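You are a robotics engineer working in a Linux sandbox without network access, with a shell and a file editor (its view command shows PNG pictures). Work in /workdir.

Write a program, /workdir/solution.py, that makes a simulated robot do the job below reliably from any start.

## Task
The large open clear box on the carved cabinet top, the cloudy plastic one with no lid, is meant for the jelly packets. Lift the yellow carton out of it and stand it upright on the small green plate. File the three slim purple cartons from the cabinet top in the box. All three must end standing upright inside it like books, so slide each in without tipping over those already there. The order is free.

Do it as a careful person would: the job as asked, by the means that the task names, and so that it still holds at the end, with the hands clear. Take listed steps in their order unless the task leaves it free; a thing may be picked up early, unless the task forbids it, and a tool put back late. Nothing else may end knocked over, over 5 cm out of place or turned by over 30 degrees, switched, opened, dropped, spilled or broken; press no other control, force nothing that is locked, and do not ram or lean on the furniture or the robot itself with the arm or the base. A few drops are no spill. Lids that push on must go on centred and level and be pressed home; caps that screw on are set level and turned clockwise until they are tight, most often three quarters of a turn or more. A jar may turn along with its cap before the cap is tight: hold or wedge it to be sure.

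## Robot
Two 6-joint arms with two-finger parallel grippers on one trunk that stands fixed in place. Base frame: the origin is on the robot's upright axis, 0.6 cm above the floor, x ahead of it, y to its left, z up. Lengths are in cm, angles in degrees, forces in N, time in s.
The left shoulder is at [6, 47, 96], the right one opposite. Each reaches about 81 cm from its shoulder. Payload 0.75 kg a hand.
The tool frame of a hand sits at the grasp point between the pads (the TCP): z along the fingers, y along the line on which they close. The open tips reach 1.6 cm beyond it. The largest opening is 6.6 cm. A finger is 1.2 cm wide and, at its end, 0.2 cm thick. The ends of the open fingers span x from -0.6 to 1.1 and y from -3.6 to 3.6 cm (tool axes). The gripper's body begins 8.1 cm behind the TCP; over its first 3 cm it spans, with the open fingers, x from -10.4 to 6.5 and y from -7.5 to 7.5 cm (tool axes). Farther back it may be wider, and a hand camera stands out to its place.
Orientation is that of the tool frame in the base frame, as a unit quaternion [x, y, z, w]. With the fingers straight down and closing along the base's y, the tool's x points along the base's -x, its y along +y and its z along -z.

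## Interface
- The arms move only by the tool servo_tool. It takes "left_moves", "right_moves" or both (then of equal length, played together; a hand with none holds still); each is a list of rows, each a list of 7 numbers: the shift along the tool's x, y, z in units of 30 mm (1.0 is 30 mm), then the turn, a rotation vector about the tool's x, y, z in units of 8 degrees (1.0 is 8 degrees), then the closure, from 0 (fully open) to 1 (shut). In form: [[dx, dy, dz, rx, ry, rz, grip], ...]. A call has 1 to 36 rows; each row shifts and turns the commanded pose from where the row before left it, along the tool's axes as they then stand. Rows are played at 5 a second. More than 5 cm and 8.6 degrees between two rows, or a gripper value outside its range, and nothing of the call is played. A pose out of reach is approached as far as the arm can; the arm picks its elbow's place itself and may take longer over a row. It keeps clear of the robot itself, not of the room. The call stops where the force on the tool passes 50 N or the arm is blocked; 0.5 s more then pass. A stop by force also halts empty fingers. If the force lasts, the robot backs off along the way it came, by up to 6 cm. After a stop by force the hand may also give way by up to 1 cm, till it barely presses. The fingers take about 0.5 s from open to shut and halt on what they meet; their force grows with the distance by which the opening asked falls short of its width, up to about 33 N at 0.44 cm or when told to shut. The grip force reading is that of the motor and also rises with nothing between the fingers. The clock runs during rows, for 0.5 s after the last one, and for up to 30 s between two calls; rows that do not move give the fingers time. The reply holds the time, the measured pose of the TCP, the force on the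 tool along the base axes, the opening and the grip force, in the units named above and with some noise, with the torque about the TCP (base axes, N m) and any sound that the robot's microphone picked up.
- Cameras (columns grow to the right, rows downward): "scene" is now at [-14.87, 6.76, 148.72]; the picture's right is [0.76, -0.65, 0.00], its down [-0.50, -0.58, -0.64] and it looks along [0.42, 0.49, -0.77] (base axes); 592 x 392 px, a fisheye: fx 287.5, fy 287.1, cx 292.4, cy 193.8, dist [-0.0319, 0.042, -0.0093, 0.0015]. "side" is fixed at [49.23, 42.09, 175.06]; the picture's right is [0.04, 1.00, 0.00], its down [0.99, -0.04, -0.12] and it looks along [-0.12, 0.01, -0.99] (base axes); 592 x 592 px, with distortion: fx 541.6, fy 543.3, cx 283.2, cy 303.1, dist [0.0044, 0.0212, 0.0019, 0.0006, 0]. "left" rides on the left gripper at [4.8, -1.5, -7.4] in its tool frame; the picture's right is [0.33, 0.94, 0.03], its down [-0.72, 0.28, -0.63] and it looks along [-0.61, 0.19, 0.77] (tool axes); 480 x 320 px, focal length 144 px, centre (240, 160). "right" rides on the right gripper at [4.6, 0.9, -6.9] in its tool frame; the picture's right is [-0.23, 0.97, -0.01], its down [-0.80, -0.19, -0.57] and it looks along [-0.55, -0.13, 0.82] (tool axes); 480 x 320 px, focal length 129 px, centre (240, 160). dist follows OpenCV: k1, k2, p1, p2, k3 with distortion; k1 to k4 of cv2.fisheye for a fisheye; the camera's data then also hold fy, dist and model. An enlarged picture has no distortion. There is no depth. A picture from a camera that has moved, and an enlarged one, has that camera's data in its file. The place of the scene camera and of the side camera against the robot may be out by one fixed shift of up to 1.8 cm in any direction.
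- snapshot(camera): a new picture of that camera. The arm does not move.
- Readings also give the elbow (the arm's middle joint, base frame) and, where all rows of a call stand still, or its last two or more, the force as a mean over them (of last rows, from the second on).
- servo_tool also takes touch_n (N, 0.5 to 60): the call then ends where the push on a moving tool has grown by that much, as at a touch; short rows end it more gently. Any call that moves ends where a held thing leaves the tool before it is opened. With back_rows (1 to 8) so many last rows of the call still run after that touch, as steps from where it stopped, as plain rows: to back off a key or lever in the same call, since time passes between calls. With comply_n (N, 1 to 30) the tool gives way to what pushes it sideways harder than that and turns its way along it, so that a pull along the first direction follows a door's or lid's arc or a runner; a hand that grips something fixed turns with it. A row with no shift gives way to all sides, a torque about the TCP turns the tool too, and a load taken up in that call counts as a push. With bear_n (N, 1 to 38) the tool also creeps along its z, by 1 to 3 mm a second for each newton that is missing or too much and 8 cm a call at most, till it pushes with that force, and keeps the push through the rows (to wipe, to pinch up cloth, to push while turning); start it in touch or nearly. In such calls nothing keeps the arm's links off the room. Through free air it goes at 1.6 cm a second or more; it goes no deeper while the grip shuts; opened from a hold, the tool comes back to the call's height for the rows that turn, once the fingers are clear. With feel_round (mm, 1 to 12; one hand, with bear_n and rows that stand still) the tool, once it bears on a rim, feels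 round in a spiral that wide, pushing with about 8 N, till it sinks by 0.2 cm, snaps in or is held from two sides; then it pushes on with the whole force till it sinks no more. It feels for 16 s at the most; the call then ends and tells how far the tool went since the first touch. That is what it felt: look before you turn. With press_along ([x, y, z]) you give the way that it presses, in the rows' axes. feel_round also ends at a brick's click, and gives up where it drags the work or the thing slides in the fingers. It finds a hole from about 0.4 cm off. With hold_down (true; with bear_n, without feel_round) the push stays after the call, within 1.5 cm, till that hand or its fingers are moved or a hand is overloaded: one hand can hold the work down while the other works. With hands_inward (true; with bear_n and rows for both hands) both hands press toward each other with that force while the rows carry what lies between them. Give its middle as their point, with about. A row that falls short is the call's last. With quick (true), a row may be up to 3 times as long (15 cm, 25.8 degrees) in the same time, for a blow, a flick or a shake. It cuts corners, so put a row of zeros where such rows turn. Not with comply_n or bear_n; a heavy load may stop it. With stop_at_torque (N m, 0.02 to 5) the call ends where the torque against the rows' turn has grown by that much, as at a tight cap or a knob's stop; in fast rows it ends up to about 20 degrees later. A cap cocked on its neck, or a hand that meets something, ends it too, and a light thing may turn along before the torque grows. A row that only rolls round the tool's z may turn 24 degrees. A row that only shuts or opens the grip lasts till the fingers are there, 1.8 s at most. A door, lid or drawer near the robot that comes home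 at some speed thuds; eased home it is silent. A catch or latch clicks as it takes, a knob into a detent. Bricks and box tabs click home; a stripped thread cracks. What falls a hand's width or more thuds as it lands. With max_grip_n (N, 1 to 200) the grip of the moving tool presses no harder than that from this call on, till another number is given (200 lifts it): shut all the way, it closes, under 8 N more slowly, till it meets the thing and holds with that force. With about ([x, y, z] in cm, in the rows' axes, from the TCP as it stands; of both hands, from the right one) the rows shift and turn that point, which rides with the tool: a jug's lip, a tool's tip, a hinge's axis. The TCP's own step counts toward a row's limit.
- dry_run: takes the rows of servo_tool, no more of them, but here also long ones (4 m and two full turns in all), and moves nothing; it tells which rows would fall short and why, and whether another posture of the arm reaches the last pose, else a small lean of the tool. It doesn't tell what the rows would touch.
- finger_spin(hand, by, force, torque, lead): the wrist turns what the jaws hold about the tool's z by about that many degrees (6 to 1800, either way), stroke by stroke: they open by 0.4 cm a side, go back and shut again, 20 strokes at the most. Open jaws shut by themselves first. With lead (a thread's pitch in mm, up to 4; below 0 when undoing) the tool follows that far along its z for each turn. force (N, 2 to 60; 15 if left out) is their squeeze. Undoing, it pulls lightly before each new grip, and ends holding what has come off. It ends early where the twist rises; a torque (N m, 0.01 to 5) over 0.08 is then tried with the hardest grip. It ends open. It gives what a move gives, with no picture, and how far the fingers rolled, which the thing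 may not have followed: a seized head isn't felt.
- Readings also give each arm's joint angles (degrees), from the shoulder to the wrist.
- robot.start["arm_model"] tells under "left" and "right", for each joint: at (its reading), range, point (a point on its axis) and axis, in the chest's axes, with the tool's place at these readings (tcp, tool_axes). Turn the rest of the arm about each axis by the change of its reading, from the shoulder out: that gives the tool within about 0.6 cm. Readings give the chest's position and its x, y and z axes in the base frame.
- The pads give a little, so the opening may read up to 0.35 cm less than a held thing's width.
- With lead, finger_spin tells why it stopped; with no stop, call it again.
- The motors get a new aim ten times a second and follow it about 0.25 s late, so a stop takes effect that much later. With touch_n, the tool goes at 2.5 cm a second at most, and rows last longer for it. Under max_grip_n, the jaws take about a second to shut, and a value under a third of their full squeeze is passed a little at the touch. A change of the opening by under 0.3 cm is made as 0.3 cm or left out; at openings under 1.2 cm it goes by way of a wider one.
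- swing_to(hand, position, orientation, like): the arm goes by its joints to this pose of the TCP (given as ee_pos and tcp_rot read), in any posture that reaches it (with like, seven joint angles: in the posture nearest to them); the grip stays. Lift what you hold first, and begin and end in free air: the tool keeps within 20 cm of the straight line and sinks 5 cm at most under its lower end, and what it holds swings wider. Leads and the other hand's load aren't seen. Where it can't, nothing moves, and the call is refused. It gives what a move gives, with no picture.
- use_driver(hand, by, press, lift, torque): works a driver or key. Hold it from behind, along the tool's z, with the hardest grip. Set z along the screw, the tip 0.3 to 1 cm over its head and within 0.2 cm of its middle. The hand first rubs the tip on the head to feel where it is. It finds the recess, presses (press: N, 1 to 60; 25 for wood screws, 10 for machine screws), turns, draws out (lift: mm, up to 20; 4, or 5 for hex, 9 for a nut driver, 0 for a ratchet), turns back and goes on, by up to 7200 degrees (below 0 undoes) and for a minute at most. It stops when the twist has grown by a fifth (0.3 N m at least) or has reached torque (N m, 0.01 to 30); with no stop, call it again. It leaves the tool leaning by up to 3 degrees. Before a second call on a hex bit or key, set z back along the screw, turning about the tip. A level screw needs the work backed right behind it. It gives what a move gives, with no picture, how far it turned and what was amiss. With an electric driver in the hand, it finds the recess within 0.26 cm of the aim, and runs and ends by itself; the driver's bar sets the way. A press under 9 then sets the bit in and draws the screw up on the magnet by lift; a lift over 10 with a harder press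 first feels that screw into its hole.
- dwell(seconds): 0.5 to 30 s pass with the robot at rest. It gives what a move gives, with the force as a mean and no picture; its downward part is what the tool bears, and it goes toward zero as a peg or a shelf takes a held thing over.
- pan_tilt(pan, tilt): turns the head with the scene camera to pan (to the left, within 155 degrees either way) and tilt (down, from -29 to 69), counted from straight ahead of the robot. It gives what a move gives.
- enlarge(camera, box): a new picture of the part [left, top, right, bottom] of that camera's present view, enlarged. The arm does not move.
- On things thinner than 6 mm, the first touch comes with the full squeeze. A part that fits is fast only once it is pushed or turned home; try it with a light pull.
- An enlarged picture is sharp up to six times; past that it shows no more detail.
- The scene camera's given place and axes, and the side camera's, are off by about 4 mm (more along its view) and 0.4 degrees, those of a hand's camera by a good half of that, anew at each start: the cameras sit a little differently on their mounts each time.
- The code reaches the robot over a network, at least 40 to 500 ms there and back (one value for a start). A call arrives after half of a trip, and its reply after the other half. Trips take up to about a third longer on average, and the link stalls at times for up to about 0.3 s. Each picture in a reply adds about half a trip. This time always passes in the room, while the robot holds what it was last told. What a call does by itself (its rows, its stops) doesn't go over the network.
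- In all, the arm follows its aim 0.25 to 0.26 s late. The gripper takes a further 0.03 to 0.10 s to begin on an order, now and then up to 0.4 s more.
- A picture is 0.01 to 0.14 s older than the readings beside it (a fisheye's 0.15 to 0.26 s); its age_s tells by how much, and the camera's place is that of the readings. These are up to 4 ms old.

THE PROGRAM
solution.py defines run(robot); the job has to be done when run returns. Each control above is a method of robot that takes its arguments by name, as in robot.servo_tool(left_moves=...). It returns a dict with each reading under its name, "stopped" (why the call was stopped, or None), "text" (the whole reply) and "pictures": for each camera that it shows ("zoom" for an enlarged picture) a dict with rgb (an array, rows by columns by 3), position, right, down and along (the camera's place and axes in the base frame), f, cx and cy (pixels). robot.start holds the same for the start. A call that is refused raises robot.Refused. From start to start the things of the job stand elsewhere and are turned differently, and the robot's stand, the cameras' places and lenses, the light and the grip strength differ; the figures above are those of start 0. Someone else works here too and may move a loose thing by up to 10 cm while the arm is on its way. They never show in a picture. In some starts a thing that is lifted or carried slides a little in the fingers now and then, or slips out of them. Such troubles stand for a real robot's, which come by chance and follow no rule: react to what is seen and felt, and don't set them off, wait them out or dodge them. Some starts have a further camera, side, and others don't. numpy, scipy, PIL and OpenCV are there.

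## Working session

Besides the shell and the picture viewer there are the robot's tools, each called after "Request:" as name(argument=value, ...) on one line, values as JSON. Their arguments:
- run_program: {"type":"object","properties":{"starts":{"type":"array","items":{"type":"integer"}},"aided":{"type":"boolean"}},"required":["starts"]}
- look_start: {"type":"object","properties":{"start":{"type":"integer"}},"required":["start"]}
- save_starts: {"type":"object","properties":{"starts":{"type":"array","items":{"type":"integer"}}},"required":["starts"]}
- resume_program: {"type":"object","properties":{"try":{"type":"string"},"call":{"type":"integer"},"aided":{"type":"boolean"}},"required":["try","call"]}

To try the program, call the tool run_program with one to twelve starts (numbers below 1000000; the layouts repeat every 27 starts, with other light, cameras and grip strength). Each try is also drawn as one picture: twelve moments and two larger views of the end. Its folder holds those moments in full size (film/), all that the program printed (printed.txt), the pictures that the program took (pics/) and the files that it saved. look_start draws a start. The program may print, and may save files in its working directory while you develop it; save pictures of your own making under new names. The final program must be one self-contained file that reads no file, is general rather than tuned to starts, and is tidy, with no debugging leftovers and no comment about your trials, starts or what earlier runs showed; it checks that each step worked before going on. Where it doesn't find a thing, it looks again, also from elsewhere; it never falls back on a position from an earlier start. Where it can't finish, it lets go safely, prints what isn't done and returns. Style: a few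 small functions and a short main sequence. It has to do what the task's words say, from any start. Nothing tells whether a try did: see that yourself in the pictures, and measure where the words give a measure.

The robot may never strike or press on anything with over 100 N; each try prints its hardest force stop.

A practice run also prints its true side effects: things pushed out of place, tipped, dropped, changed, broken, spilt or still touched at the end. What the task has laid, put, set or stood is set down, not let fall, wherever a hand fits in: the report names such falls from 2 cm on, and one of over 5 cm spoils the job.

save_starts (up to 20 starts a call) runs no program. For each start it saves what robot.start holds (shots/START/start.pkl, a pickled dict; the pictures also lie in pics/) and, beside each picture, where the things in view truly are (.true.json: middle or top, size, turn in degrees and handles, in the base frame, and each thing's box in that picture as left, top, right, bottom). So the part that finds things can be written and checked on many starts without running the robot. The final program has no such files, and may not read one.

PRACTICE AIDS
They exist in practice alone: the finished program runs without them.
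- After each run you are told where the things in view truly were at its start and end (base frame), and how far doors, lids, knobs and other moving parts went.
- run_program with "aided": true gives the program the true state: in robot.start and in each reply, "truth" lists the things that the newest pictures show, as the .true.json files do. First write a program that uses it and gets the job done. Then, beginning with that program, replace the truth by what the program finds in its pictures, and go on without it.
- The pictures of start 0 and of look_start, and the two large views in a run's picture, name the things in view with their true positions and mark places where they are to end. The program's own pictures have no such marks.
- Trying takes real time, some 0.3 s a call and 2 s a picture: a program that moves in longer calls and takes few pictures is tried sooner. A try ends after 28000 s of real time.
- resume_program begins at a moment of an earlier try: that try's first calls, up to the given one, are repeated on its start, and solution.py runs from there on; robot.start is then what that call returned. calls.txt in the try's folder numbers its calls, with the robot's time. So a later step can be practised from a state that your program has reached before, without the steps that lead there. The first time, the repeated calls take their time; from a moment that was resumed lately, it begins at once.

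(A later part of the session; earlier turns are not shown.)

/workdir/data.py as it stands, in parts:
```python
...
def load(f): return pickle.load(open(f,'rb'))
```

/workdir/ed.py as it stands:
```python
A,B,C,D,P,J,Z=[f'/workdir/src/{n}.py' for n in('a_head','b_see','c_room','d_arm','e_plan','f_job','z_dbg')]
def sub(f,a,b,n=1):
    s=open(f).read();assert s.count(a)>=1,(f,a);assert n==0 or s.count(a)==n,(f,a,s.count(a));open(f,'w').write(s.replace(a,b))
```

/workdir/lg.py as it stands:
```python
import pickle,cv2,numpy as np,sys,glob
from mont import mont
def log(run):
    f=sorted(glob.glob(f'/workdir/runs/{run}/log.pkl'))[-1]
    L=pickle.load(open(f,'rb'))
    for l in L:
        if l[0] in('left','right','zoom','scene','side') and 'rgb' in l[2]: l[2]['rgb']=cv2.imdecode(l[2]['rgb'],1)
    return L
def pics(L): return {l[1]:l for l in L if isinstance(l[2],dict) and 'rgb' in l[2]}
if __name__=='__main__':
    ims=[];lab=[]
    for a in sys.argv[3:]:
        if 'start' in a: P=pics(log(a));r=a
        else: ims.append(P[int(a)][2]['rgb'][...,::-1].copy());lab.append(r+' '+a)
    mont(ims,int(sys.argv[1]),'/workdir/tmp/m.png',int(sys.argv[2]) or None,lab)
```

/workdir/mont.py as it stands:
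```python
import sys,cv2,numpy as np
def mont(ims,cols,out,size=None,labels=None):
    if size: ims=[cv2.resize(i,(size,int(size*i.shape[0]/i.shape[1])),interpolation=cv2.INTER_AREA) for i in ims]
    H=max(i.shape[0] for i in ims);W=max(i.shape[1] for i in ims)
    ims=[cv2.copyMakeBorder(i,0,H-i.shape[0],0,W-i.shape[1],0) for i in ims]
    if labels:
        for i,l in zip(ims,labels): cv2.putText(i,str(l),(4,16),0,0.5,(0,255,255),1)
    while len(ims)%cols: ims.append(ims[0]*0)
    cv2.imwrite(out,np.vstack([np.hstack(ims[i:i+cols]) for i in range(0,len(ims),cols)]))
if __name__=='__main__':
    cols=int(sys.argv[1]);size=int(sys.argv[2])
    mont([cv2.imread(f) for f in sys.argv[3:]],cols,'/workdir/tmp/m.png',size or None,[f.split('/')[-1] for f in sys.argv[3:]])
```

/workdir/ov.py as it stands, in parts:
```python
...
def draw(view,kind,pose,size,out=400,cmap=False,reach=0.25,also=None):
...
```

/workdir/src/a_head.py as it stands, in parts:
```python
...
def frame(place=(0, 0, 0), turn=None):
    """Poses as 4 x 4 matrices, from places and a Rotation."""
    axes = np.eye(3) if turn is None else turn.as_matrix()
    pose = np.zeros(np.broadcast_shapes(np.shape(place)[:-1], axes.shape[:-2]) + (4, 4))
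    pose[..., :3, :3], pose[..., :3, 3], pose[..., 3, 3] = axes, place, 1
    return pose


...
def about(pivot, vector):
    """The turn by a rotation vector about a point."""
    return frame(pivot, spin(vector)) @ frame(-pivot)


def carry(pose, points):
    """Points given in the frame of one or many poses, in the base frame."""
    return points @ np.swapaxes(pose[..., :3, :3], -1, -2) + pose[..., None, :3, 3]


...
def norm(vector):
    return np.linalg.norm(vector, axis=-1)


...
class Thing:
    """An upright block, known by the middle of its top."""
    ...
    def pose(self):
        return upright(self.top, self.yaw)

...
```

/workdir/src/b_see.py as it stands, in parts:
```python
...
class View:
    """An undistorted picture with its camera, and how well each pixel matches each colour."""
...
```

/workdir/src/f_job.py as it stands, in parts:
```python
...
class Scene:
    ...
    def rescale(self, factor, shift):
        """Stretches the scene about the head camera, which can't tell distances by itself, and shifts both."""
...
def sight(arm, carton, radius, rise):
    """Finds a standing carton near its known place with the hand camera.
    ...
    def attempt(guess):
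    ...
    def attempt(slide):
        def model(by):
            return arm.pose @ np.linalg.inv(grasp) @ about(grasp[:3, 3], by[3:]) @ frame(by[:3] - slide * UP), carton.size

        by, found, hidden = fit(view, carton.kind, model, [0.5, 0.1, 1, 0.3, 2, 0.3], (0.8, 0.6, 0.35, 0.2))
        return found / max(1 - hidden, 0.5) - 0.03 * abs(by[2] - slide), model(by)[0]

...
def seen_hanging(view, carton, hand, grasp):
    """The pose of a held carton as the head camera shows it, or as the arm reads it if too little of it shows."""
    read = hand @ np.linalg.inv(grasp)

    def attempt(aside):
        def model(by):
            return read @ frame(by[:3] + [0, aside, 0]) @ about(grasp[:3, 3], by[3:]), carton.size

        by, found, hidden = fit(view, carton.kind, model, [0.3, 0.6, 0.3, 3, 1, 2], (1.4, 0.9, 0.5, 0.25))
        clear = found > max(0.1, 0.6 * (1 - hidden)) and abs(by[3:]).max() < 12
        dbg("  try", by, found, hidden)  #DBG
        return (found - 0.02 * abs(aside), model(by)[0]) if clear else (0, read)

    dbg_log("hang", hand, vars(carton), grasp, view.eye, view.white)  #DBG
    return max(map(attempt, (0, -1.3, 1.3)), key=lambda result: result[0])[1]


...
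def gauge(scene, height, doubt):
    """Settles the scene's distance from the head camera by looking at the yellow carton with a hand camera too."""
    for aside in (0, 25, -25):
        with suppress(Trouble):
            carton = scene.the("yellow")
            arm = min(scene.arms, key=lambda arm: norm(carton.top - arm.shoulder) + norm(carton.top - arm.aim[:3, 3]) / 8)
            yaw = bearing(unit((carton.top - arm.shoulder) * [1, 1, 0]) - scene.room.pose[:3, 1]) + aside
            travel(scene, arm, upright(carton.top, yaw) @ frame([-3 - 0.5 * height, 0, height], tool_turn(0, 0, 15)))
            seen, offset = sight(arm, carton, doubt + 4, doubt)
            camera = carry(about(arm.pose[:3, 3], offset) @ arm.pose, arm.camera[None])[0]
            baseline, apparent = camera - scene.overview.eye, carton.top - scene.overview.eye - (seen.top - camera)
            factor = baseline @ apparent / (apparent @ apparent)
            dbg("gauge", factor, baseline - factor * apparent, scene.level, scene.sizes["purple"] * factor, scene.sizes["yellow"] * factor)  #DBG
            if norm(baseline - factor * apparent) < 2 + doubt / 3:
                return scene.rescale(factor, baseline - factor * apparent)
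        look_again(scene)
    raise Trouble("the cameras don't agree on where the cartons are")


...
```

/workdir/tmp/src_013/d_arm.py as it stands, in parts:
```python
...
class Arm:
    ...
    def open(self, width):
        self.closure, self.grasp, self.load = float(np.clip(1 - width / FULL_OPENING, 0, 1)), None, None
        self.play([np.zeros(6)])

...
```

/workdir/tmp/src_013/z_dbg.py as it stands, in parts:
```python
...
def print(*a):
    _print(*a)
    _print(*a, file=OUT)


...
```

```bash
cd /workdir && python3 sm.py 014 | sed 's/ S#[0-9]* q[0-9.]* z[-0-9.]*//g;s/stopped in row.*left the tool[^>]*>/SLIP>/;s/!!Trying again: the .* arm stopped.*//' | cut -c1-200; cut -c1-500 runs/014_start56/dbg.txt
```

```text
== 014_start16 #40 plate[0.1, 1.1, 0.0] #44 plate[0.0, -0.9, 0.0] #110 d box[0.6, -0.7, 1.0] #131 d box[-0.8, 0.7, 0.0]
 g0.98 1.5 g1.0 0.4
 yL p10 r0 c6 H3.5/10 H3.6/10 H3.2/12 hang#29 t2/2 CH51 !!Trying again: something has been moved H2.7/15 hang#34 t3/4 con0.7 #40 tilt1 foot68.1
 pL p10 r0 c6 H1.7/11 H1.8/11 H1.9/11 hang#59 t2/2 con0.1 #69 tilt0 foot67.3
 pL p20 r0 c8 H2.2/21 H2.2/21 H1.9/22 hang#88 t2/2 con0.2 #98 tilt0 foot67.3
 pL p0 r-4 c10 H2.2/1 H2.2/1 H2.1/0 hang#117 t2/2 con0.0 #127 tilt0 foot67.3
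== 014_start53 #208 d box[-0.9, 1.8, -4.0]
 g0.95 1.8 g1.0 0.8
 yR p15 r0 c20 H3.2/16 H3.2/15 H3.2/15 hang#29 t3/4 con0.3 #39 tilt0 foot60.6
 yL p35 r4 c10 H3.0/31 H3.2/36 H3.0/36 hang#58 t5/5 con0.7 #64 tilt1 foot61.3
 pR p0 r0 c6 H1.9/0 H1.9/1 H1.9/0 hang#83 t6/6 con-0.1 #94 tilt0 foot60.6
 pR p15 r0 c7 H2.1/16 H2.1/16 H2.1/16 hang#113 t5/5 con-0.0 #124 tilt0 foot60.6
 pL p10 r12 c49 H2.9/12 H3.0/12 H2.7/14 hang#143 t6/6 con0.4 #149 tilt0 foot60.2
 pL p50 r0 c42 H-0.8/49 H-0.8/49(q0.47) con-2.3 #176 tilt0 foot60.2 !!Trying again: the purple carton has slid to the fingertips
 pL p45 r0 c38 H0.3/43 H1.8/44 H1.7/45 hang#194 t3/4 con0.8 #204 tilt7 foot60.9 <#206 left hand out of reach, approached as far as the arm can: ro>
== 014_start54
 g1.04 1.2 g1.0 0.7
 yL p10 r0 c6 H3.3/11 H3.3/11 H2.8/11 hang#29 t3/3 con0.3 #36 tilt1 foot67.3
 pL p10 r0 c6 H2.1/11 H2.1/11 H2.0/11 hang#55 t3/2 con0.4 #64 tilt1 foot66.7
 pL p10 r0 c6 H2.2/10 H2.2/10 H1.7/11 hang#83 t3/2 con-0.2 #93 tilt0 foot66.6
 pL p0 r0 c7 H2.0/-3 H2.1/0 H1.9/-1 hang#112 t3/4 con-0.2 #122 tilt0 foot66.6
== 014_start55
 g0.95 2.0 g1.0 0.3
 yL p25 r-8 c8 H3.3/28 H2.9/32 H2.9/33 hang#29 t6/7 con0.1 #36 tilt1 foot66.4
 pL p20 r0 c8 H2.1/20 H2.1/20 H2.1/20 hang#55 t2/2 con-0.2 #65 tilt0 foot65.6
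 pR p30 r0 c9 H1.9/30 H1.9/30 H1.8/31 hang#85 t3/3 con0.2 #95 tilt0 foot65.6
 pR p15 r-12 c14 H2.4/15 H2.4/16 H2.5/15 hang#115 t7/7 con0.3 #125 tilt1 foot65.6
== 014_start56
 g1.0 4.4 g0.99 4.2 g1.0 4.1 g0.99 4.1 !!Giving up: the cameras don't agree on where the cartons are
== 014_start57 #92 d box[0.7, 0.1, 0.0]
 g1.0 1.2 g1.01 0.7
 yL p15 r0 c6 H3.2/15 H3.2/14 H3.2/15 hang#29 t1/0 con0.4 #35 tilt2 foot66.1
 pL p15 r0 c7 H2.2/15 H2.2/15 H2.1/15 hang#54 t2/2 con0.1 #63 tilt0 foot65.2
 pL p15 r0 c7 H2.2/16 H2.2/15 H2.1/15 hang#82 t1/1 con-0.3 #92 tilt0 foot65.2
 pL p0 r0 c9 H2.1/0 H2.2/-0 H2.1/0 hang#111 t2/2 con0.2 #120 tilt0 foot65.2
== 014_start58 #42 plate[0.1, -0.6, 0.0] #113 d box[0.0, -0.7, 0.0]
 g0.91 0.8 g1.01 0.5
 yL p25 r-4 c9 H2.6/27 H2.4/30 H2.2/31 hang#33 t2/11 con-0.6 #42 tilt10 foot59.8
 pR p0 r0 c6 H1.5/1 H1.5/1 H1.4/0 hang#61 t3/4 con-0.0 #71 tilt0 foot59.6
 pR p5 r0 c6 H1.8/4 H1.8/4 H1.8/4 hang#90 t4/4 con-0.1 #100 tilt1 foot59.6
 pL p10 r4 c8 H2.2/11 H2.2/11 H2.2/11 hang#120 t1/2 CH46 !!Trying again: something has been moved H2.3/11 hang#125 t1/2 con-0.0 #135 tilt1 foot59.6
== 014_start59 #112 d box[-0.2, -0.6, 1.0] #139 d box[-0.1, 0.7, 1.0]
 g1.1 2.2 g1.0 1.2
 yL p25 r0 c6 H4.2/24 H4.2/24 H4.2/24 hang#29 t1/1 con0.5 #35 tilt1 foot76.2
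 pL p10 r0 c6 H2.9/9 H2.9/9 H2.6/10 hang#54 t1/1 con-0.1 #64 tilt0 foot75.5
 pR p35 r0 c10 H1.9/35 <#80 SLIP> 
 pR p35 r0 c10 H2.3/35 H2.3/35 H2.3/35 hang#97 t5/5 con-0.0 #108 tilt1 foot75.5
 pR p50 r0 c17 H2.3/50 H2.0/55 H1.8/58 hang#127 t1/1 con1.6 #135 tilt2 foot77.0
== 014_start60 #35 plate[0.3, 0.6, 1.0]
 g1.09 1.6 g1.0 1.2
 yL p25 r0 c6 H3.8/26 H3.8/26 H3.8/26 hang#29 t1/1 con0.7 #35 tilt2 foot76.3
 pL p20 r0 c9 H1.9/21 H1.9/21 H1.9/21 hang#55 t1/1 con0.1 #65 tilt1 foot75.6
 pL p20 r0 c9 H2.2/21 H2.2/20 H2.2/20 hang#84 t2/1 con-0.3 #96 tilt0 foot75.6
 pL p40 r-8 c13 H2.1/42 H2.1/44 H2.0/45 hang#115 t5/5 con-0.1 #125 tilt0 foot75.6
== 014_start61 #35 plate[0.7, 0.3, -4.0] #99 d box[-0.5, -0.7, 3.0] #161 d box[-0.4, -0.7, 2.0]
 g0.92 2.1 g1.0 0.6
 yL p15 r0 c6 H3.8/13 H3.8/13 H3.8/13 hang#29 t2/2 con0.9 #35 tilt0 foot63.7
 pL p20 r0 c9 H2.1/20 H2.1/20 H2.1/20 hang#55 t1/2 con-0.1 #65 tilt0 foot62.9
 pR p35 r0 c16 H1.6/36 H1.6/36 H1.6/35 hang#85 t6/6 con0.2 #95 tilt0 foot62.9
 pL p25 r-8 c10 H2.2/28(q0.46) H2.5/25 H2.5/25 hang#117 t8/8 con-0.2 #128 tilt2 foot62.9
 pR p30 r0 c13 H1.7/31 H1.5/33 H1.7/31 hang#147 t3/3 con0.1 #157 tilt0 foot62.9
== 014_start62 #69 d box[-0.5, -0.7, 3.0] #98 d box[-0.6, 1.0, -2.0]
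 g0.93 1.4 g1.0 0.0
 yL p-10 r0 c8 H2.9/-11 H2.9/-10 H2.9/-10 hang#29 t4/3 con0.5 #35 tilt1 foot59.8
 pR p25 r4 c12 H1.4/28 H2.0/25 H1.5/28 hang#54 t6/6 con-1.1 #65 tilt1 foot59.0
 pL p10 r-8 c10 H1.9/10 H2.0/10 H2.0/11 hang#84 t10/10 con0.2 #94 tilt0 foot59.0
 pR p10 r0 c14 H1.9/10 H1.9/10 H1.9/10 hang#113 t3/2 con-0.1 #120 tilt1 foot58.7
 pL p15 r0 c8 H2.0/15 H1.9/14 H2.0/15 hang#139 t6/5 con0.2 #149 tilt1 foot59.0
== 014_start63
 g1.0 1.9 g1.03 2.0
 yL p30 r-8 c10 H3.4/30 <#26 SLIP> 
 yL p30 r-8 c9 H3.6/33 H3.5/32 H3.5/32 hang#44 t4/4 con0.3 #51 tilt1 foot66.3
 pR p10 r0 c6 H2.1/10 H2.1/10 H1.5/11 hang#70 t4/4 con-0.1 #80 tilt1 foot65.6
 pR p25 r0 c7 H2.1/25 H2.1/25 H2.1/25 hang#99 t2/2 con0.2 #109 tilt0 foot65.6
 pL p20 r0 c8 H2.1/21 H1.7/23 H1.6/23 hang#128 t4/4 con0.1 #138 tilt1 foot65.6
  mv #1 l 12 [ 31.66  47.16 121.79] lag [-0.34  0.17 -0.22] F [7.8, -1.9, 11.1] 6.61 3.0 
  mv #2 r 15 [ 31.59 -47.57 121.92] lag [-0.41 -0.56 -0.09] F [3.3, 1.4, -5.8] 6.61 6.6 
SCENE #10 pur [ 62.6 -28.5  78.4] 140 q1.90 E[ 1.1 -0.4 -0.5] 3 | pur [50.3 -9.7 78.4] 147 q1.89 E[ 0.7 -0.  -0.5] 1 | pur [60.9 24.5 78.4] 54 q1.79 E[ 0.8  0.7 -0.5] -0 | yel [56.   7.9 84.1] 4 q1.70 E[ 0.8  0.4 -0.3] 1 | box [56.2  7.9 79. ] 94 q1.65 | pla [61.1 39.9 68.5] 0 q2.00 E[ 0.7  1.  -0.9] 37
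  mv #11 l 15 [ 43.6   11.86 104.34] lag [0.02 0.1  0.21] F [-15.2, 16.4, -9.3] 6.61 18.4 
  sight [-2.75  0.41 -3.47] 2.78 [2.16 5.57] q 1.72 0.98 0.0
  sight [-1.05  0.48 -1.36] -0.82 [0.41 0.44] q 1.65 0.82 0.0
  sight [-2.44  1.74  0.53] -2.2 [2.05 1.77] q 1.41 0.66 0.0
  sight [-1.08  0.45 -1.5 ] -0.62 [0.47 0.61] q 1.64 0.82 0.0
  sight [ 2.16 -1.9  -5.41] 0.05 [-1.83 -1.98] q 1.03 0.55 0.0
  SIGHT #12 [53.26  8.35 80.66] 4.24 off [ 2.16  5.57 -2.22] q 1.72 E [-1.94  0.85 -3.79] 1.24 size [10.6  3.8 16.5]
gauge 1.0 [-2.51  0.46 -3.63] 66.85 [ 7.7   2.89 11.51] [10.59  3.85 16.75]
  mv #13 l 8 [45.93 10.85 89.92] lag [-0.11  0.18  0.11] F [3.6, -4.3, 6.9] 6.61 21.5 
  sight [-0.62  0.16  0.02] -0.87 [-0.12 -0.1 ] q 0.06 0.3 0.0
  sight [ 2.79 -0.3   3.16] -0.56 [-1.   -1.71] q 1.5 0.74 0.0
  sight [ 2.81 -0.31  3.13] -0.54 [-1.01 -1.65] q 1.5 0.74 0.0
  sight [ 4.19 -0.71  2.44] 0.03 [-1.78 -4.64] q 1.02 0.46 0.0
  sight [ 5.25 -1.73  0.42] -38.6 [ 1.64 -3.26] q 0.35 0.31 0.0
  SIGHT #14 [55.99  8.07 83.94] 3.58 off [-1.01 -1.65  0.43] q 1.5 E [ 0.79  0.57 -0.51] 0.58 size [10.6  3.8 16.5]
gauge 0.99 [ 3.07 -0.25  2.86] 63.61 [ 7.66  2.87 11.45] [10.54  3.83 16.66]
  mv #15 l 19 [ 31.64  47.21 122.  ] lag [-0.36  0.22 -0.01] F [1.4, -1.2, -9.9] 6.61 26.5 
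SCENE #16 pur [47.5 -9.2 75.1] 147 q2.12 E[-2.1  0.5 -3.8] 1 | pur [ 59.8 -27.9  75.1] 140 q2.05 E[-1.7  0.2 -3.8] 3 | pur [58.1 24.9 75.1] 54 q2.01 E[-2.   1.1 -3.8] -0 | yel [53.2  8.4 80.8] 4 q1.86 E[-2.   0.9 -3.6] 1 | box [53.3  8.3 75.7] 94 q1.83 | pla [58.2 40.2 65.3] 0 q2.25 E[-2.2  1.3 -4.2] 37
  mv #17 l 18 [45.88  7.44 89.95] lag [0.12 0.01 0.14] F [-15.9, 18.8, -1.9] 6.61 33.6 
  sight [-2.39 -0.17  2.91] -0.8 [-0.44  0.15] q -0.01 0.24 0.0
  sight [2.73 0.37 3.03] -1.71 [ 0.03 -1.63] q 1.54 0.71 0.0
  sight [2.76 0.4  2.98] -1.78 [ 0.06 -1.53] q 1.54 0.71 0.0
  sight [2.73 0.18 3.07] -1.11 [-0.51 -1.71] q 1.54 0.71 0.0
  SIGHT #18 [55.96  8.76 83.79] 3.53 off [ 0.06 -1.53  1.42] q 1.54 E [ 0.76  1.26 -0.66] 0.53 size [10.6  3.8 16.5]
gauge 1.0 [2.92 0.41 2.81] 63.61 [ 7.68  2.88 11.47] [10.56  3.84 16.7 ]
  mv #19 l 19 [ 31.54  47.17 122.25] lag [-0.46  0.18  0.24] F [0.3, -1.8, -9.9] 6.61 38.5 
SCENE #20 pur [ 59.8 -27.9  75.1] 139 q2.14 E[-1.7  0.2 -3.8] 2 | pur [47.5 -9.2 75.1] 147 q2.09 E[-2.1  0.5 -3.8] 1 | pur [58.1 24.9 75.1] 54 q1.99 E[-2.   1.1 -3.8] 0 | yel [53.2  8.4 80.8] 4 q1.86 E[-2.   0.9 -3.6] 1 | box [53.4  8.3 75.7] 94 q1.81 | pla [58.2 40.2 65.3] 0 q2.25 E[-2.2  1.3 -4.2] 37
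  mv #21 l 17 [47.82 13.67 89.77] lag [ 0.12  0.2  -0.04] F [-15.8, 12.5, -1.0] 6.61 45.4 
  sight [ 0.45 -0.67 -0.69] 5.39 [ 0.4  -1.59] q -0.35 0.16 0.01
  sight [ 2.65 -0.57  3.58] -1.74 [-1.39 -2.27] q 1.33 0.84 0.0
  sight [ 2.58 -0.65  3.23] -0.58 [-0.17 -1.45] q 1.37 0.85 0.0
  sight [ 5.84 -4.7  -0.91] -33.27 [-1.88 -1.16] q 0.62 0.4 0.0
  sight [-4.39  3.68  1.27] -0.43 [-0.14 -0.84] q -0.02 0.15 0.08
  SIGHT #22 [55.78  7.72 84.04] 3.78 off [-0.17 -1.45  0.47] q 1.37 E [ 0.58  0.22 -0.41] 0.78 size [10.6  3.8 16.5]
gauge 0.99 [ 2.98 -0.52  2.84] 63.61 [ 7.65  2.87 11.42] [10.51  3.82 16.62]
  mv #23 l 17 [ 31.55  47.2  121.9 ] lag [-0.45  0.21 -0.11] F [2.2, -1.2, -10.2] 6.61 50.1 
SCENE #24 pur [ 59.8 -27.9  75.1] 140 q2.13 E[-1.7  0.2 -3.8] 3 | pur [47.5 -9.2 75.1] 147 q2.11 E[-2.1  0.5 -3.8] 1 | pur [58.1 24.9 75.1] 54 q2.02 E[-2.   1.1 -3.8] -0 | yel [53.2  8.4 80.8] 4 q1.86 E[-2.   0.9 -3.6] 1 | box [53.4  8.3 75.7] 94 q1.81 | pla [58.2 40.2 65.3] 0 q2.25 E[-2.2  1.3 -4.2] 37
Giving up: the cameras don't agree on where the cartons are
Not done: a yellow carton is not in its place
Not done: a purple carton is not in its place
Not done: a purple carton is not in its place
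Not done: a purple carton is not in its place
cpu 15
```

```bash
cd /workdir && cat > t9.py <<'E'
from ov import *
import ov,sys
ims=[];lab=[]
for a in sys.argv[1:]:
  if 'start' in a: L=log(a);P=pics(L);S={l[1]:l for l in L if l[0]=='sight'};continue
  h=S[int(a)];pose,c,rad,rise=h[2];c=Thing(c['kind'],c['top'],c['yaw'],c['size'])
  class A:pass
  arm=A();arm.pose=pose;v=View(P[h[1]][2]);arm.look=lambda:v
  try: s,o=sight(arm,c,rad,rise);p=about(pose[:3,3],-o)@s.pose
  except Trouble: p=c.pose
  for cm in(0,1): ims.append(draw(v,c.kind,p,c.size,cmap=cm));lab.append(a)
mont(ims,4,'tmp/m.png',360,lab)
E
python3 t9.py 014_start56 12 14; python3 - <<'E'
import pickle,glob,numpy as np
print([round(float(np.linalg.norm([l for l in pickle.load(open(f,'rb')) if l[0]=='scene'][1][2]['shift'])),1) for f in sorted(glob.glob('runs/01[234]*/log.pkl'))])
E
```

```text
Traceback (most recent call last):
  File "<stdin>", line 2, in <module>
KeyError: 'shift'
```

View /workdir/tmp/m.png

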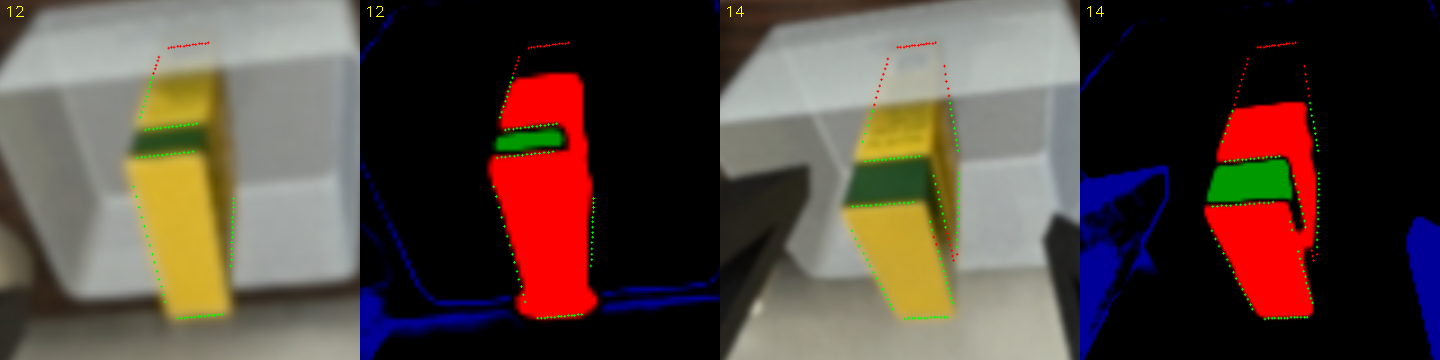

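```bash
cd /workdir && python3 - <<'E'
import pickle,glob,numpy as np
print([round(float(np.linalg.norm([l for l in pickle.load(open(f,'rb')) if l[0]=='scene' and 'shift' in l[2]][1][2]['shift'])),1) for f in sorted(glob.glob('runs/01[234]*/log.pkl'))])
E
grep -v "  sight" runs/014_start58/dbg.txt | awk '/#3[0-9]|#4[0-5]|  try/' | head -24 | cut -c1-200; python3 lg.py 3 500 014_start58 33 014_start59 127 135 014_start53 194 204 014_start16 29
```

```text
[1.0, 1.1, 0.5, 0.9, 1.1, 1.0, 1.0, 1.1, 0.7, 2.1, 0.7, 0.6, 1.4, 2.4, 0.6, 2.1, 1.2, 1.3, 0.7, 2.3, 4.4, 1.6, 0.0, 1.0, 0.4, 1.5, 1.3, 1.8]
  LOOK #30 carton [39.5, -5.3, 80.3] rel [ 1.7  -0.01  2.88] yaw -1.64 tilt 1 foot [73.0, 87.6] hand [ 2. -8. 23.] HOLD [ 1.47 -0.    2.42] 29.71 q 0.93
  mv #31 l 13 [39.32 21.07 77.04] lag [-0.26  0.18  0.02] F [0.2, 0.2, 3.9] 3.77 61.0 
  LOOK #32 carton [41.5, 22.2, 73.1] rel [ 2.45 -0.12  3.31] yaw -3.14 tilt 11 foot [65.0, 81.1] hand [30.  0. 30.] HOLD [ 1.58 -0.    2.22] 31.42 q 0.92
  try [ 0.25 -0.43  0.19  9.91 -0.38 -0.01] 0.19 0.59
  try [ 0.18 -0.05  0.14  2.08  0.07 -1.16] 0.1 0.65
  try [ 0.24 -1.53  0.23  7.94 -0.15 -0.4 ] 0.19 0.59
  hanging #33
  HANG #33 expE [-0.97 -0.4  -1.18] 3.14 fitE [-0.97 -0.4  -1.18] 3.14 tilt fit 1.87 true 11
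  mv #34 l 2 [39.76 20.66 76.25] lag [0.02 0.   0.23] F [-6.5, 9.4, 5.2] 3.77 62.8 
  mv #35 l 2 [39.63 20.68 76.05] lag [ 0.16 -0.16  0.24] F [2.5, -1.0, 2.9] 3.77 63.8 
  mv #36 l 3 [39.25 20.97 74.21] lag [-0.07 -0.02  0.23] F [-4.6, 5.7, 5.6] 3.77 65.0 
  mv #37 l 2 [39.59 20.64 73.65] lag [ 0.27 -0.35  0.37] F [-1.8, 2.7, 4.9] 3.77 66.0 
  mv #38 l 2 [39.47 20.78 72.85] lag [ 0.15 -0.21  0.27] F [-6.8, 9.7, 4.5] 3.77 67.1 
  mv #39 l 2 [39.41 20.84 72.17] lag [ 0.09 -0.15  0.29] F [-6.9, 8.9, 7.0] 3.77 68.1 
  mv #40 l 2 [39.63 20.73 71.8 ] lag [ 0.31 -0.26  0.62] F [-7.8, 7.9, 10.8] 3.77 69.2 
  mv #41 l 2 [40.01 20.51 71.67] lag [ 0.69 -0.48  1.19] F [-6.5, 5.8, 16.1] 3.75 70.2 
  LOOK #42 carton [42.3, 21.4, 67.8] rel [ 2.43 -0.36  3.38] yaw -3.7 tilt 10 foot [59.8, 75.8] hand [30. -0. 32.]
  mv #43 l 2 [39.96 20.52 71.67] lag [ 0.64 -0.47  0.37] F [0.4, 1.2, 2.8] 3.75 71.3 
  mv #44 l 1 [39.8  20.55 71.62] lag [ 0.48 -0.44  0.32] F [2.7, -3.3, 0.2] 6.16 72.3 
  mv #45 l 6 [39.34 20.98 80.56] lag [ 0.02 -0.01  0.26] F [7.2, -8.0, -8.6] 6.16 74.2 
  try [ 0.26 -0.45  0.1  -2.38 -1.37 -0.15] 0.7 0.3
  try [ 0.28  0.84  0.07 -2.37 -1.35 -0.16] 0.7 0.3
  try [ 0.25 -0.01  0.12  0.33 -1.19 -0.23] 0.14 0.38
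  try [ 0.34 -0.39  0.03 -3.3  -1.87  0.75] 0.69 0.3
```

View /workdir/tmp/m.png

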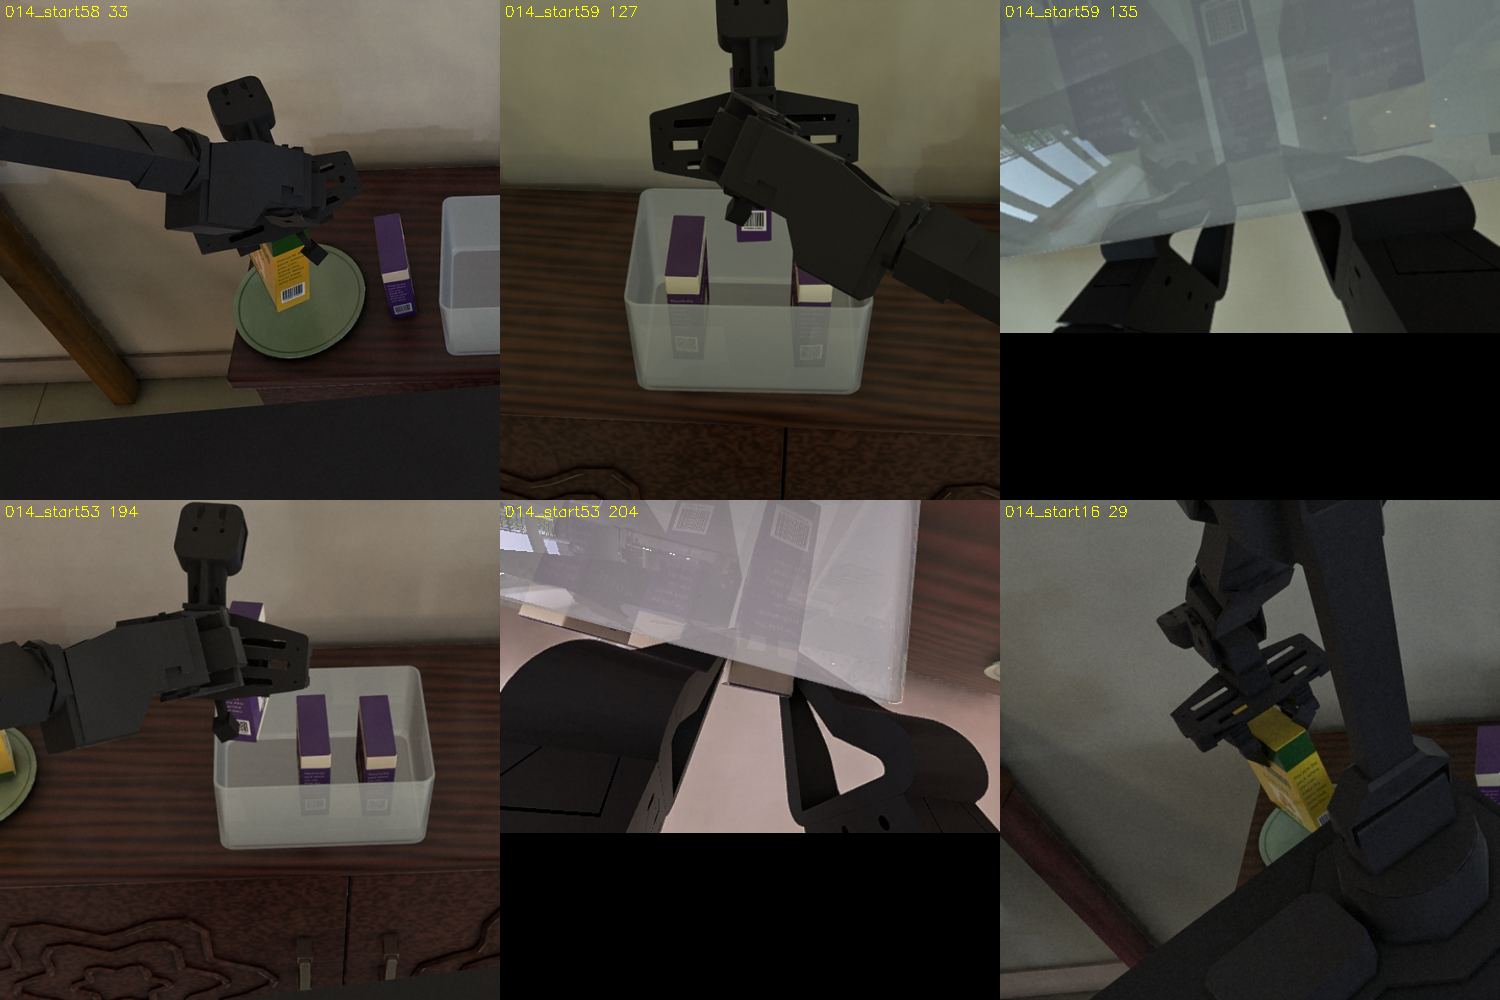

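```bash
cd /workdir && cat > t10.py <<'E'
from ov import *
import ov,sys,glob
from multiprocessing import Pool
def one(d):
  r=d[5:];L=log(r);P=pics(L);out=[]
  for h in [l for l in L if l[0]=='hang']:
    hand,c,grasp,eye,white=h[2];c=Thing(c['kind'],c['top'],c['yaw'],c['size'])
    v=View(P[h[1]][2],0,white);v.eye=eye
    Q=[];ov.dbg=lambda *a:Q.append(a[1:])
    p=seen_hanging(v,c,hand,grasp)
    T=[t for t in P[h[1]][3]+P[h[1]-1][3] if t['name'][:5] in('jelly','dried')]
    t=min(T,key=lambda t:norm(np.array(t['centre'])-hand[:3,3]))
    e=carry(p,np.array([[0,0,-c.size[2]/2]]))[0]-t['centre'];b=max(Q,key=lambda q:q[1])
    im=[draw(v,c.kind,p,c.size,cmap=k,out=300) for k in(0,1)]
    out.append((r,h[1],im,b[1]/(1-b[2]+1e-3),b[2],norm(e[:2]),np.degrees(np.arccos(p[2,2]))-t['tilt'],t['tilt'],b[0][3]))
  return out
R=sum(Pool(2).map(one,sorted(sum((glob.glob(f'runs/{a}_*') for a in sys.argv[1:]),[]))),[])
a=np.array([x[3:] for x in R]);print(len(a),np.percentile(a,[1,10,50,90,99],axis=0))
W=sorted(R,key=lambda x:x[3])[:8]
for x in W+sorted(R,key=lambda x:-abs(x[6]))[:4]:print(x[:2],np.array(x[3:]))
mont(sum((x[2] for x in W[:6]),[]),6,'tmp/m.png',280,[f'{x[0]} {x[1]}' for x in W[:6] for _ in(0,1)])
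E
python3 t10.py '01[2-4]'
```

```text
120 [[ 0.71  0.1   0.08 -1.89  0.19 -6.08]
 [ 0.9   0.18  0.25 -0.86  1.   -3.81]
 [ 0.98  0.3   0.63 -0.04  3.   -0.52]
 [ 1.    0.57  1.49  0.43  6.    4.34]
 [ 1.    0.8   2.07  1.25 10.    9.71]]
('014_start58', 33) [ 0.46  0.59  1.05 -9.13 11.    9.91]
('014_start57', 29) [0.71 0.59 1.07 1.45 0.   2.73]
('014_start60', 55) [0.75 0.19 0.11 0.2  1.   0.14]
('013_start6', 113) [ 0.76  0.54  0.5  -0.24  6.    4.54]
('012_start9', 84) [ 0.83  0.33  0.13 -0.76  2.    0.5 ]
('013_start13', 84) [ 0.87  0.24  0.62 -0.31  3.   -2.05]
('014_start60', 29) [ 0.87  0.52  0.14 -0.14  1.    0.1 ]
('014_start62', 84) [ 0.87  0.29  1.09  0.21 10.    9.92]
('014_start58', 33) [ 0.46  0.59  1.05 -9.13 11.    9.91]
('013_start51', 70) [ 0.94  0.33  1.26 -1.91  7.   -4.54]
('012_start26', 145) [ 0.99  0.88  0.08 -1.8   3.   -1.86]
('013_start13', 166) [ 1.    0.67  0.25 -1.62  3.   -0.24]
```

View /workdir/tmp/m.png

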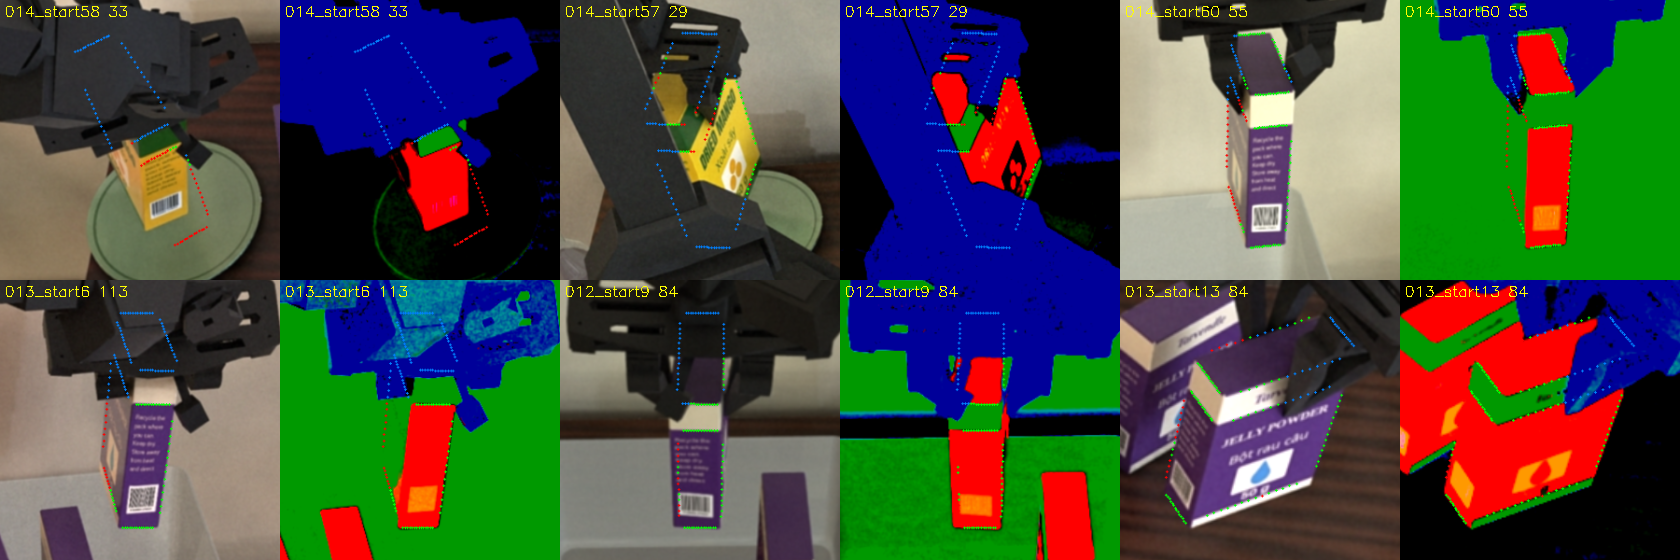

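```bash
cd /workdir && python3 - <<'E'
from ed import *
sub(J,'''    def attempt(aside):
        def model(by):
            return read @ frame(by[:3] + [0, aside, 0]) @ about(grasp[:3, 3], by[3:]), carton.size
''','''    def attempt(aside, roll):
        def model(by):
            return read @ frame(by[:3] + [0, aside, 0]) @ about(grasp[:3, 3], by[3:] + [roll, 0, 0]), carton.size
''')
sub(J,"found > max(0.1, 0.6 * (1 - hidden)) and abs(by[3:]).max() < 12","found > max(0.1, 0.45 * (1 - hidden)) and abs(by[3:]).max() < 9")
sub(J,"(found - 0.02 * abs(aside), model(by)[0])","(found - 0.02 * abs(aside) - 0.003 * abs(roll), model(by)[0])")
sub(J,"map(attempt, (0, -1.3, 1.3))","map(attempt, (0, -1.3, 1.3, 0, 0), (0, 0, 0, -7, 7))")
sub(J,'''            factor = baseline @ apparent / (apparent @ apparent)
''','''            factor = baseline @ apparent / (apparent @ apparent)
            shift = baseline - factor * apparent
''')
sub(J,'''            if norm(baseline - factor * apparent) < 2 + doubt / 3:
                return scene.rescale(factor, baseline - factor * apparent)''','''            if norm(scene.shift + shift) < 3.5 + doubt / 6:
                return scene.rescale(factor, shift)''')
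E
python3 t10.py '01[2-4]'; grep -v "  sight\|  try" runs/014_start53/dbg.txt | awk '/#15[3-9]|#1[6-9][0-9]|#2[0-9][0-9]|TRANSFER|^plan/' | tail -58 | grep -v "push\|#17[0-6]\|#19[5-9]"| cut -c1-250
```

```text
120 [[  0.71   0.09   0.11  -1.47   0.19 -11.52]
 [  0.91   0.17   0.27  -0.7    1.    -5.94]
 [  0.98   0.3    0.63  -0.03   3.    -0.8 ]
 [  1.     0.57   1.49   0.49   6.     6.34]
 [  1.     0.77   2.07   1.75  10.    10.04]]
('012_start26', 145) [ 0.66  0.79  0.28  0.95  3.   -2.84]
('014_start57', 29) [0.71 0.59 1.07 1.45 0.   2.73]
('014_start60', 55) [0.75 0.19 0.11 0.2  1.   0.14]
('013_start6', 113) [ 0.76  0.54  0.5  -0.24  6.    4.54]
('013_start13', 84) [ 0.87  0.24  0.62 -0.31  3.   -2.05]
('014_start62', 84) [ 0.87  0.29  1.08  0.26 10.    9.92]
('012_start13', 84) [ 0.88  0.24  0.68 -0.04  3.   -1.68]
('014_start58', 33) [ 0.88  0.62  0.28 -0.7  11.    0.72]
('014_start60', 29) [1.   0.54 0.19 1.86 1.   4.73]
('014_start60', 84) [0.94 0.11 0.54 1.82 1.   4.57]
('013_start13', 166) [ 1.    0.67  0.28 -1.64  3.   -0.24]
('012_start8', 95) [ 1.    0.29  1.61 -1.47  6.    4.23]
  SIGHT #157 [48.54  8.18 70.04] -96.44 off [-0.03  1.23  2.05] q 1.77 E [-0.46 -0.42 -0.31] -0.44 size [ 7.7  2.9 10.1]
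  mv #158 l 4 [49.18 13.39 73.15] lag [-0.13 -0.17  0.27] F [-13.2, 7.4, 6.8] 5.86 258.2 
  SIGHT #159 [48.59  8.23 70.12] -96.52 off [-0.1   1.44  2.36] q 1.88 E [-0.41 -0.37 -0.23] -0.52 size [ 7.7  2.9 10.1]
  mv #160 l 5 [48.9  10.33 68.62] lag [-0.07 -0.21  0.3 ] F [-13.4, 6.7, 10.2] 5.86 260.4 
  LOOK #161 carton [49.0, 8.6, 65.3] rel [1.69 0.37 1.73] yaw 2.94 tilt 0 foot [60.2, 70.4] hand [-99.   2.  49.]
  mv #162 l 2 [48.97 10.29 68.62] lag [ 0.   -0.25  0.3 ] F [-10.5, 4.9, 8.0] 2.81 263.1 
  LOOK #163 carton [49.2, 8.5, 65.3] rel [1.73 0.51 1.73] yaw 2.94 tilt 0 foot [60.2, 70.4] hand [-99.   2.  49.] HOLD [ 1.85  0.   -0.81] 49.45 q 0.58
  mv #164 l 8 [48.8  10.41 82.34] lag [-0.17 -0.13  0.25] F [17.8, -8.8, -9.6] 2.81 265.8 
  LOOK #165 carton [49.0, 8.6, 79.1] rel [1.75 0.49 1.81] yaw 3.2 tilt 0 foot [74.0, 84.2] hand [-99.   2.  49.] HOLD [ 2.15  0.   -0.84] 48.76 q 0.47
  mv #166 l 4 [48.64 10.36 78.74] lag [-0.33 -0.18  0.15] F [-14.4, 7.8, 5.2] 2.81 267.7 
  mv #167 l 4 [48.82 10.42 75.22] lag [-0.31 -0.17  0.13] F [-14.4, 6.9, 7.9] 2.81 269.1 
  mv #168 l 3 [48.93 10.49 72.96] lag [-0.18 -0.09  0.21] F [-14.5, 7.6, 7.7] 2.81 270.4 
  mv #169 l 2 [48.99 10.42 72.28] lag [-0.12 -0.16  0.23] F [-11.2, 6.1, 7.6] 2.81 271.4 
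  mv #177 l 2 [49.2  10.21 68.59] lag [ 0.09 -0.37  0.33] F [-0.8, 2.1, 5.5] 2.81 279.1 
  mv #178 l 1 [49.25 10.23 68.52] lag [ 0.14 -0.35  0.26] F [2.4, -0.5, 1.7] 5.21 280.2 
  mv #179 l 6 [49.02 10.42 77.65] lag [-0.09 -0.16  0.39] F [15.4, -8.4, -9.3] 5.21 282.1 
  mv #180 l 20 [ 31.93  47.64 121.96] lag [-0.06  0.64 -0.03] F [-6.0, -0.2, -13.0] 5.21 286.8 
SCENE #181 pur [50.8 -9.1 70.5] -4 q1.94 E[ 0.   0.4 -0.3] -0 | pur [ 49.9 -15.3  70.5] -4 q1.93 E[-0.   0.4 -0.3] -0 | pur [49.6  9.2 70. ] 84 q1.81 E[ 0.1  0.7 -0.3] 0 | yel [56.5 27.7 75.6] -79 q1.78 E[ 0.3  1.1 -0.5] 1 | box [50.7 -9.9 70.6] 84 q
plan [[7.3, 0.0, 12.6], [0.0, 8.2, 14.5], [81.2, 78.1, 37.7]]
TRANSFER purple [49.62  9.24 70.04] 264.09 left 45.0 0.0 to [49.9  -3.37 70.49] -17.53 37.73
  mv #182 l 19 [50.22 15.85 76.34] lag [-0.1  -0.19  0.3 ] F [-13.7, 6.4, 6.5] 5.91 296.7 
  SIGHT #183 [49.11  8.09 69.93] -96.43 off [-0.06  0.84  2.1 ] q 1.89 E [-0.39 -0.41 -0.42] -0.43 size [ 7.7  2.9 10.1]
  mv #184 l 5 [49.66 13.02 72.91] lag [-0.1  -0.13  0.28] F [-15.0, 7.0, 8.3] 5.91 298.8 
  SIGHT #185 [49.08  8.24 70.16] -96.34 off [-0.48  1.09  1.74] q 1.97 E [-0.42 -0.26 -0.19] -0.34 size [ 7.7  2.9 10.1]
  mv #186 l 5 [49.25 10.22 68.66] lag [-0.14 -0.07  0.38] F [-14.2, 7.5, 9.3] 5.91 300.9 
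  LOOK #187 carton [49.5, 8.5, 65.3] rel [1.67 0.49 1.69] yaw 2.14 tilt 0 foot [60.2, 70.4] hand [-98.   1.  44.]
  mv #188 l 2 [49.34 10.17 68.66] lag [-0.05 -0.12  0.38] F [-6.3, 3.7, 4.5] 2.81 303.5 
  LOOK #189 carton [49.5, 8.5, 65.3] rel [1.63 0.4  1.69] yaw 2.23 tilt 1 foot [60.2, 70.4] hand [-98.   1.  44.] HOLD [1.64 0.   0.35] 43.47 q 0.62
  mv #190 l 8 [49.21 10.27 82.3 ] lag [-0.18 -0.02  0.26] F [15.9, -9.4, -9.1] 2.81 306.1 
  LOOK #191 carton [49.4, 8.5, 79.1] rel [1.72 0.44 1.85] yaw 2.3 tilt 1 foot [74.0, 84.2] hand [-98.   2.  44.] HOLD [1.65 0.   1.77] 44.09 q 0.78
  mv #192 l 16 [48.26 -2.62 83.56] lag [-0.08  0.26 -0.  ] F [-10.4, 18.7, 3.3] 2.81 310.5 
  LOOK #193 carton [50.0, -3.2, 79.9] rel [ 1.83 -0.02  1.39] yaw 0.74 tilt 4 foot [74.7, 85.2] hand [-18.  -0.  44.] HOLD [1.79 0.   1.68] 44.9 q 0.84
  hanging #194
  HANG #194 expE [-0.11  0.04  0.2 ] -0.75 fitE [ 0.11  0.55 -0.08] 0.41 tilt fit 3.02 true 4
  mv #200 l 2 [48.02 -3.62 70.8 ] lag [0.04 0.07 0.45] F [-10.6, 15.4, 10.8] 2.81 318.9 
  mv #201 l 2 [48.04 -3.74 70.57] lag [ 0.14 -0.18  0.94] F [3.2, -6.1, 6.2] 2.81 320.0 
  mv #202 l 2 [47.92 -3.68 70.03] lag [ 0.21 -0.43  1.16] F [7.0, -11.4, 4.1] 2.81 321.0 
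  mv #203 l 2 [47.87 -3.64 69.95] lag [ 0.39 -0.77  1.88] F [7.9, -14.1, 6.9] 2.81 322.1 
  LOOK #204 carton [49.9, -4.3, 66.5] rel [2.13 0.08 1.6 ] yaw 1.29 tilt 7 foot [60.9, 72.0] hand [-20.  -1.  51.]
  mv #205 l 2 [47.79 -3.54 69.92] lag [ 0.31 -0.67  1.39] F [8.6, -13.9, 3.2] 2.78 323.4 
  mv #206 l 1 [47.59 -3.91 70.17] lag [ 0.11 -1.04  1.64] F [-0.6, -0.1, 2.2] 4.24 325.3  left hand out of reach, approached as far as the arm can: row 1 (row 1: the arm can't take that pose from this posture; short by 0.0 cm and 3.0 degrees)
  mv #207 l 7 [47.23 -2.61 78.09] lag [-0.36  1.3  -1.08] F [9.8, -14.9, -11.7] 4.29 327.4 
  SIGHT #208 [50.41 -2.01 70.67] -4.98 off [-1.61  2.23 -4.  ] q 1.87 E [ 0.11 -0.41 -0.08] -5.98 size [ 7.7  2.9 10.1]
  mv #209 l 22 [ 30.66  49.53 118.85] lag [-1.33  2.53 -3.14] F [-5.4, -2.3, -12.4] 4.29 332.9 
SCENE #210 pur [ 49.  -13.3  70.6] 174 q1.76 E[-0.   0.5 -0.2] 0 | pur [50.1 -7.1 70.6] 170 q1.76 E[ 0.   0.5 -0.2] -0 | pur [50.3 -1.  70.6] 0 q1.67 E[-0.   0.6 -0.2] -1 | yel [56.5 27.7 75.7] -79 q1.81 E[ 0.3  1.1 -0.4] 1 | box [49.8 -8.  70.7] 81 
  mv #211 l 5 [ 32.1   47.09 122.02] lag [0.11 0.09 0.03] F [-6.0, 2.0, -13.1] 4.29 337.2 
```

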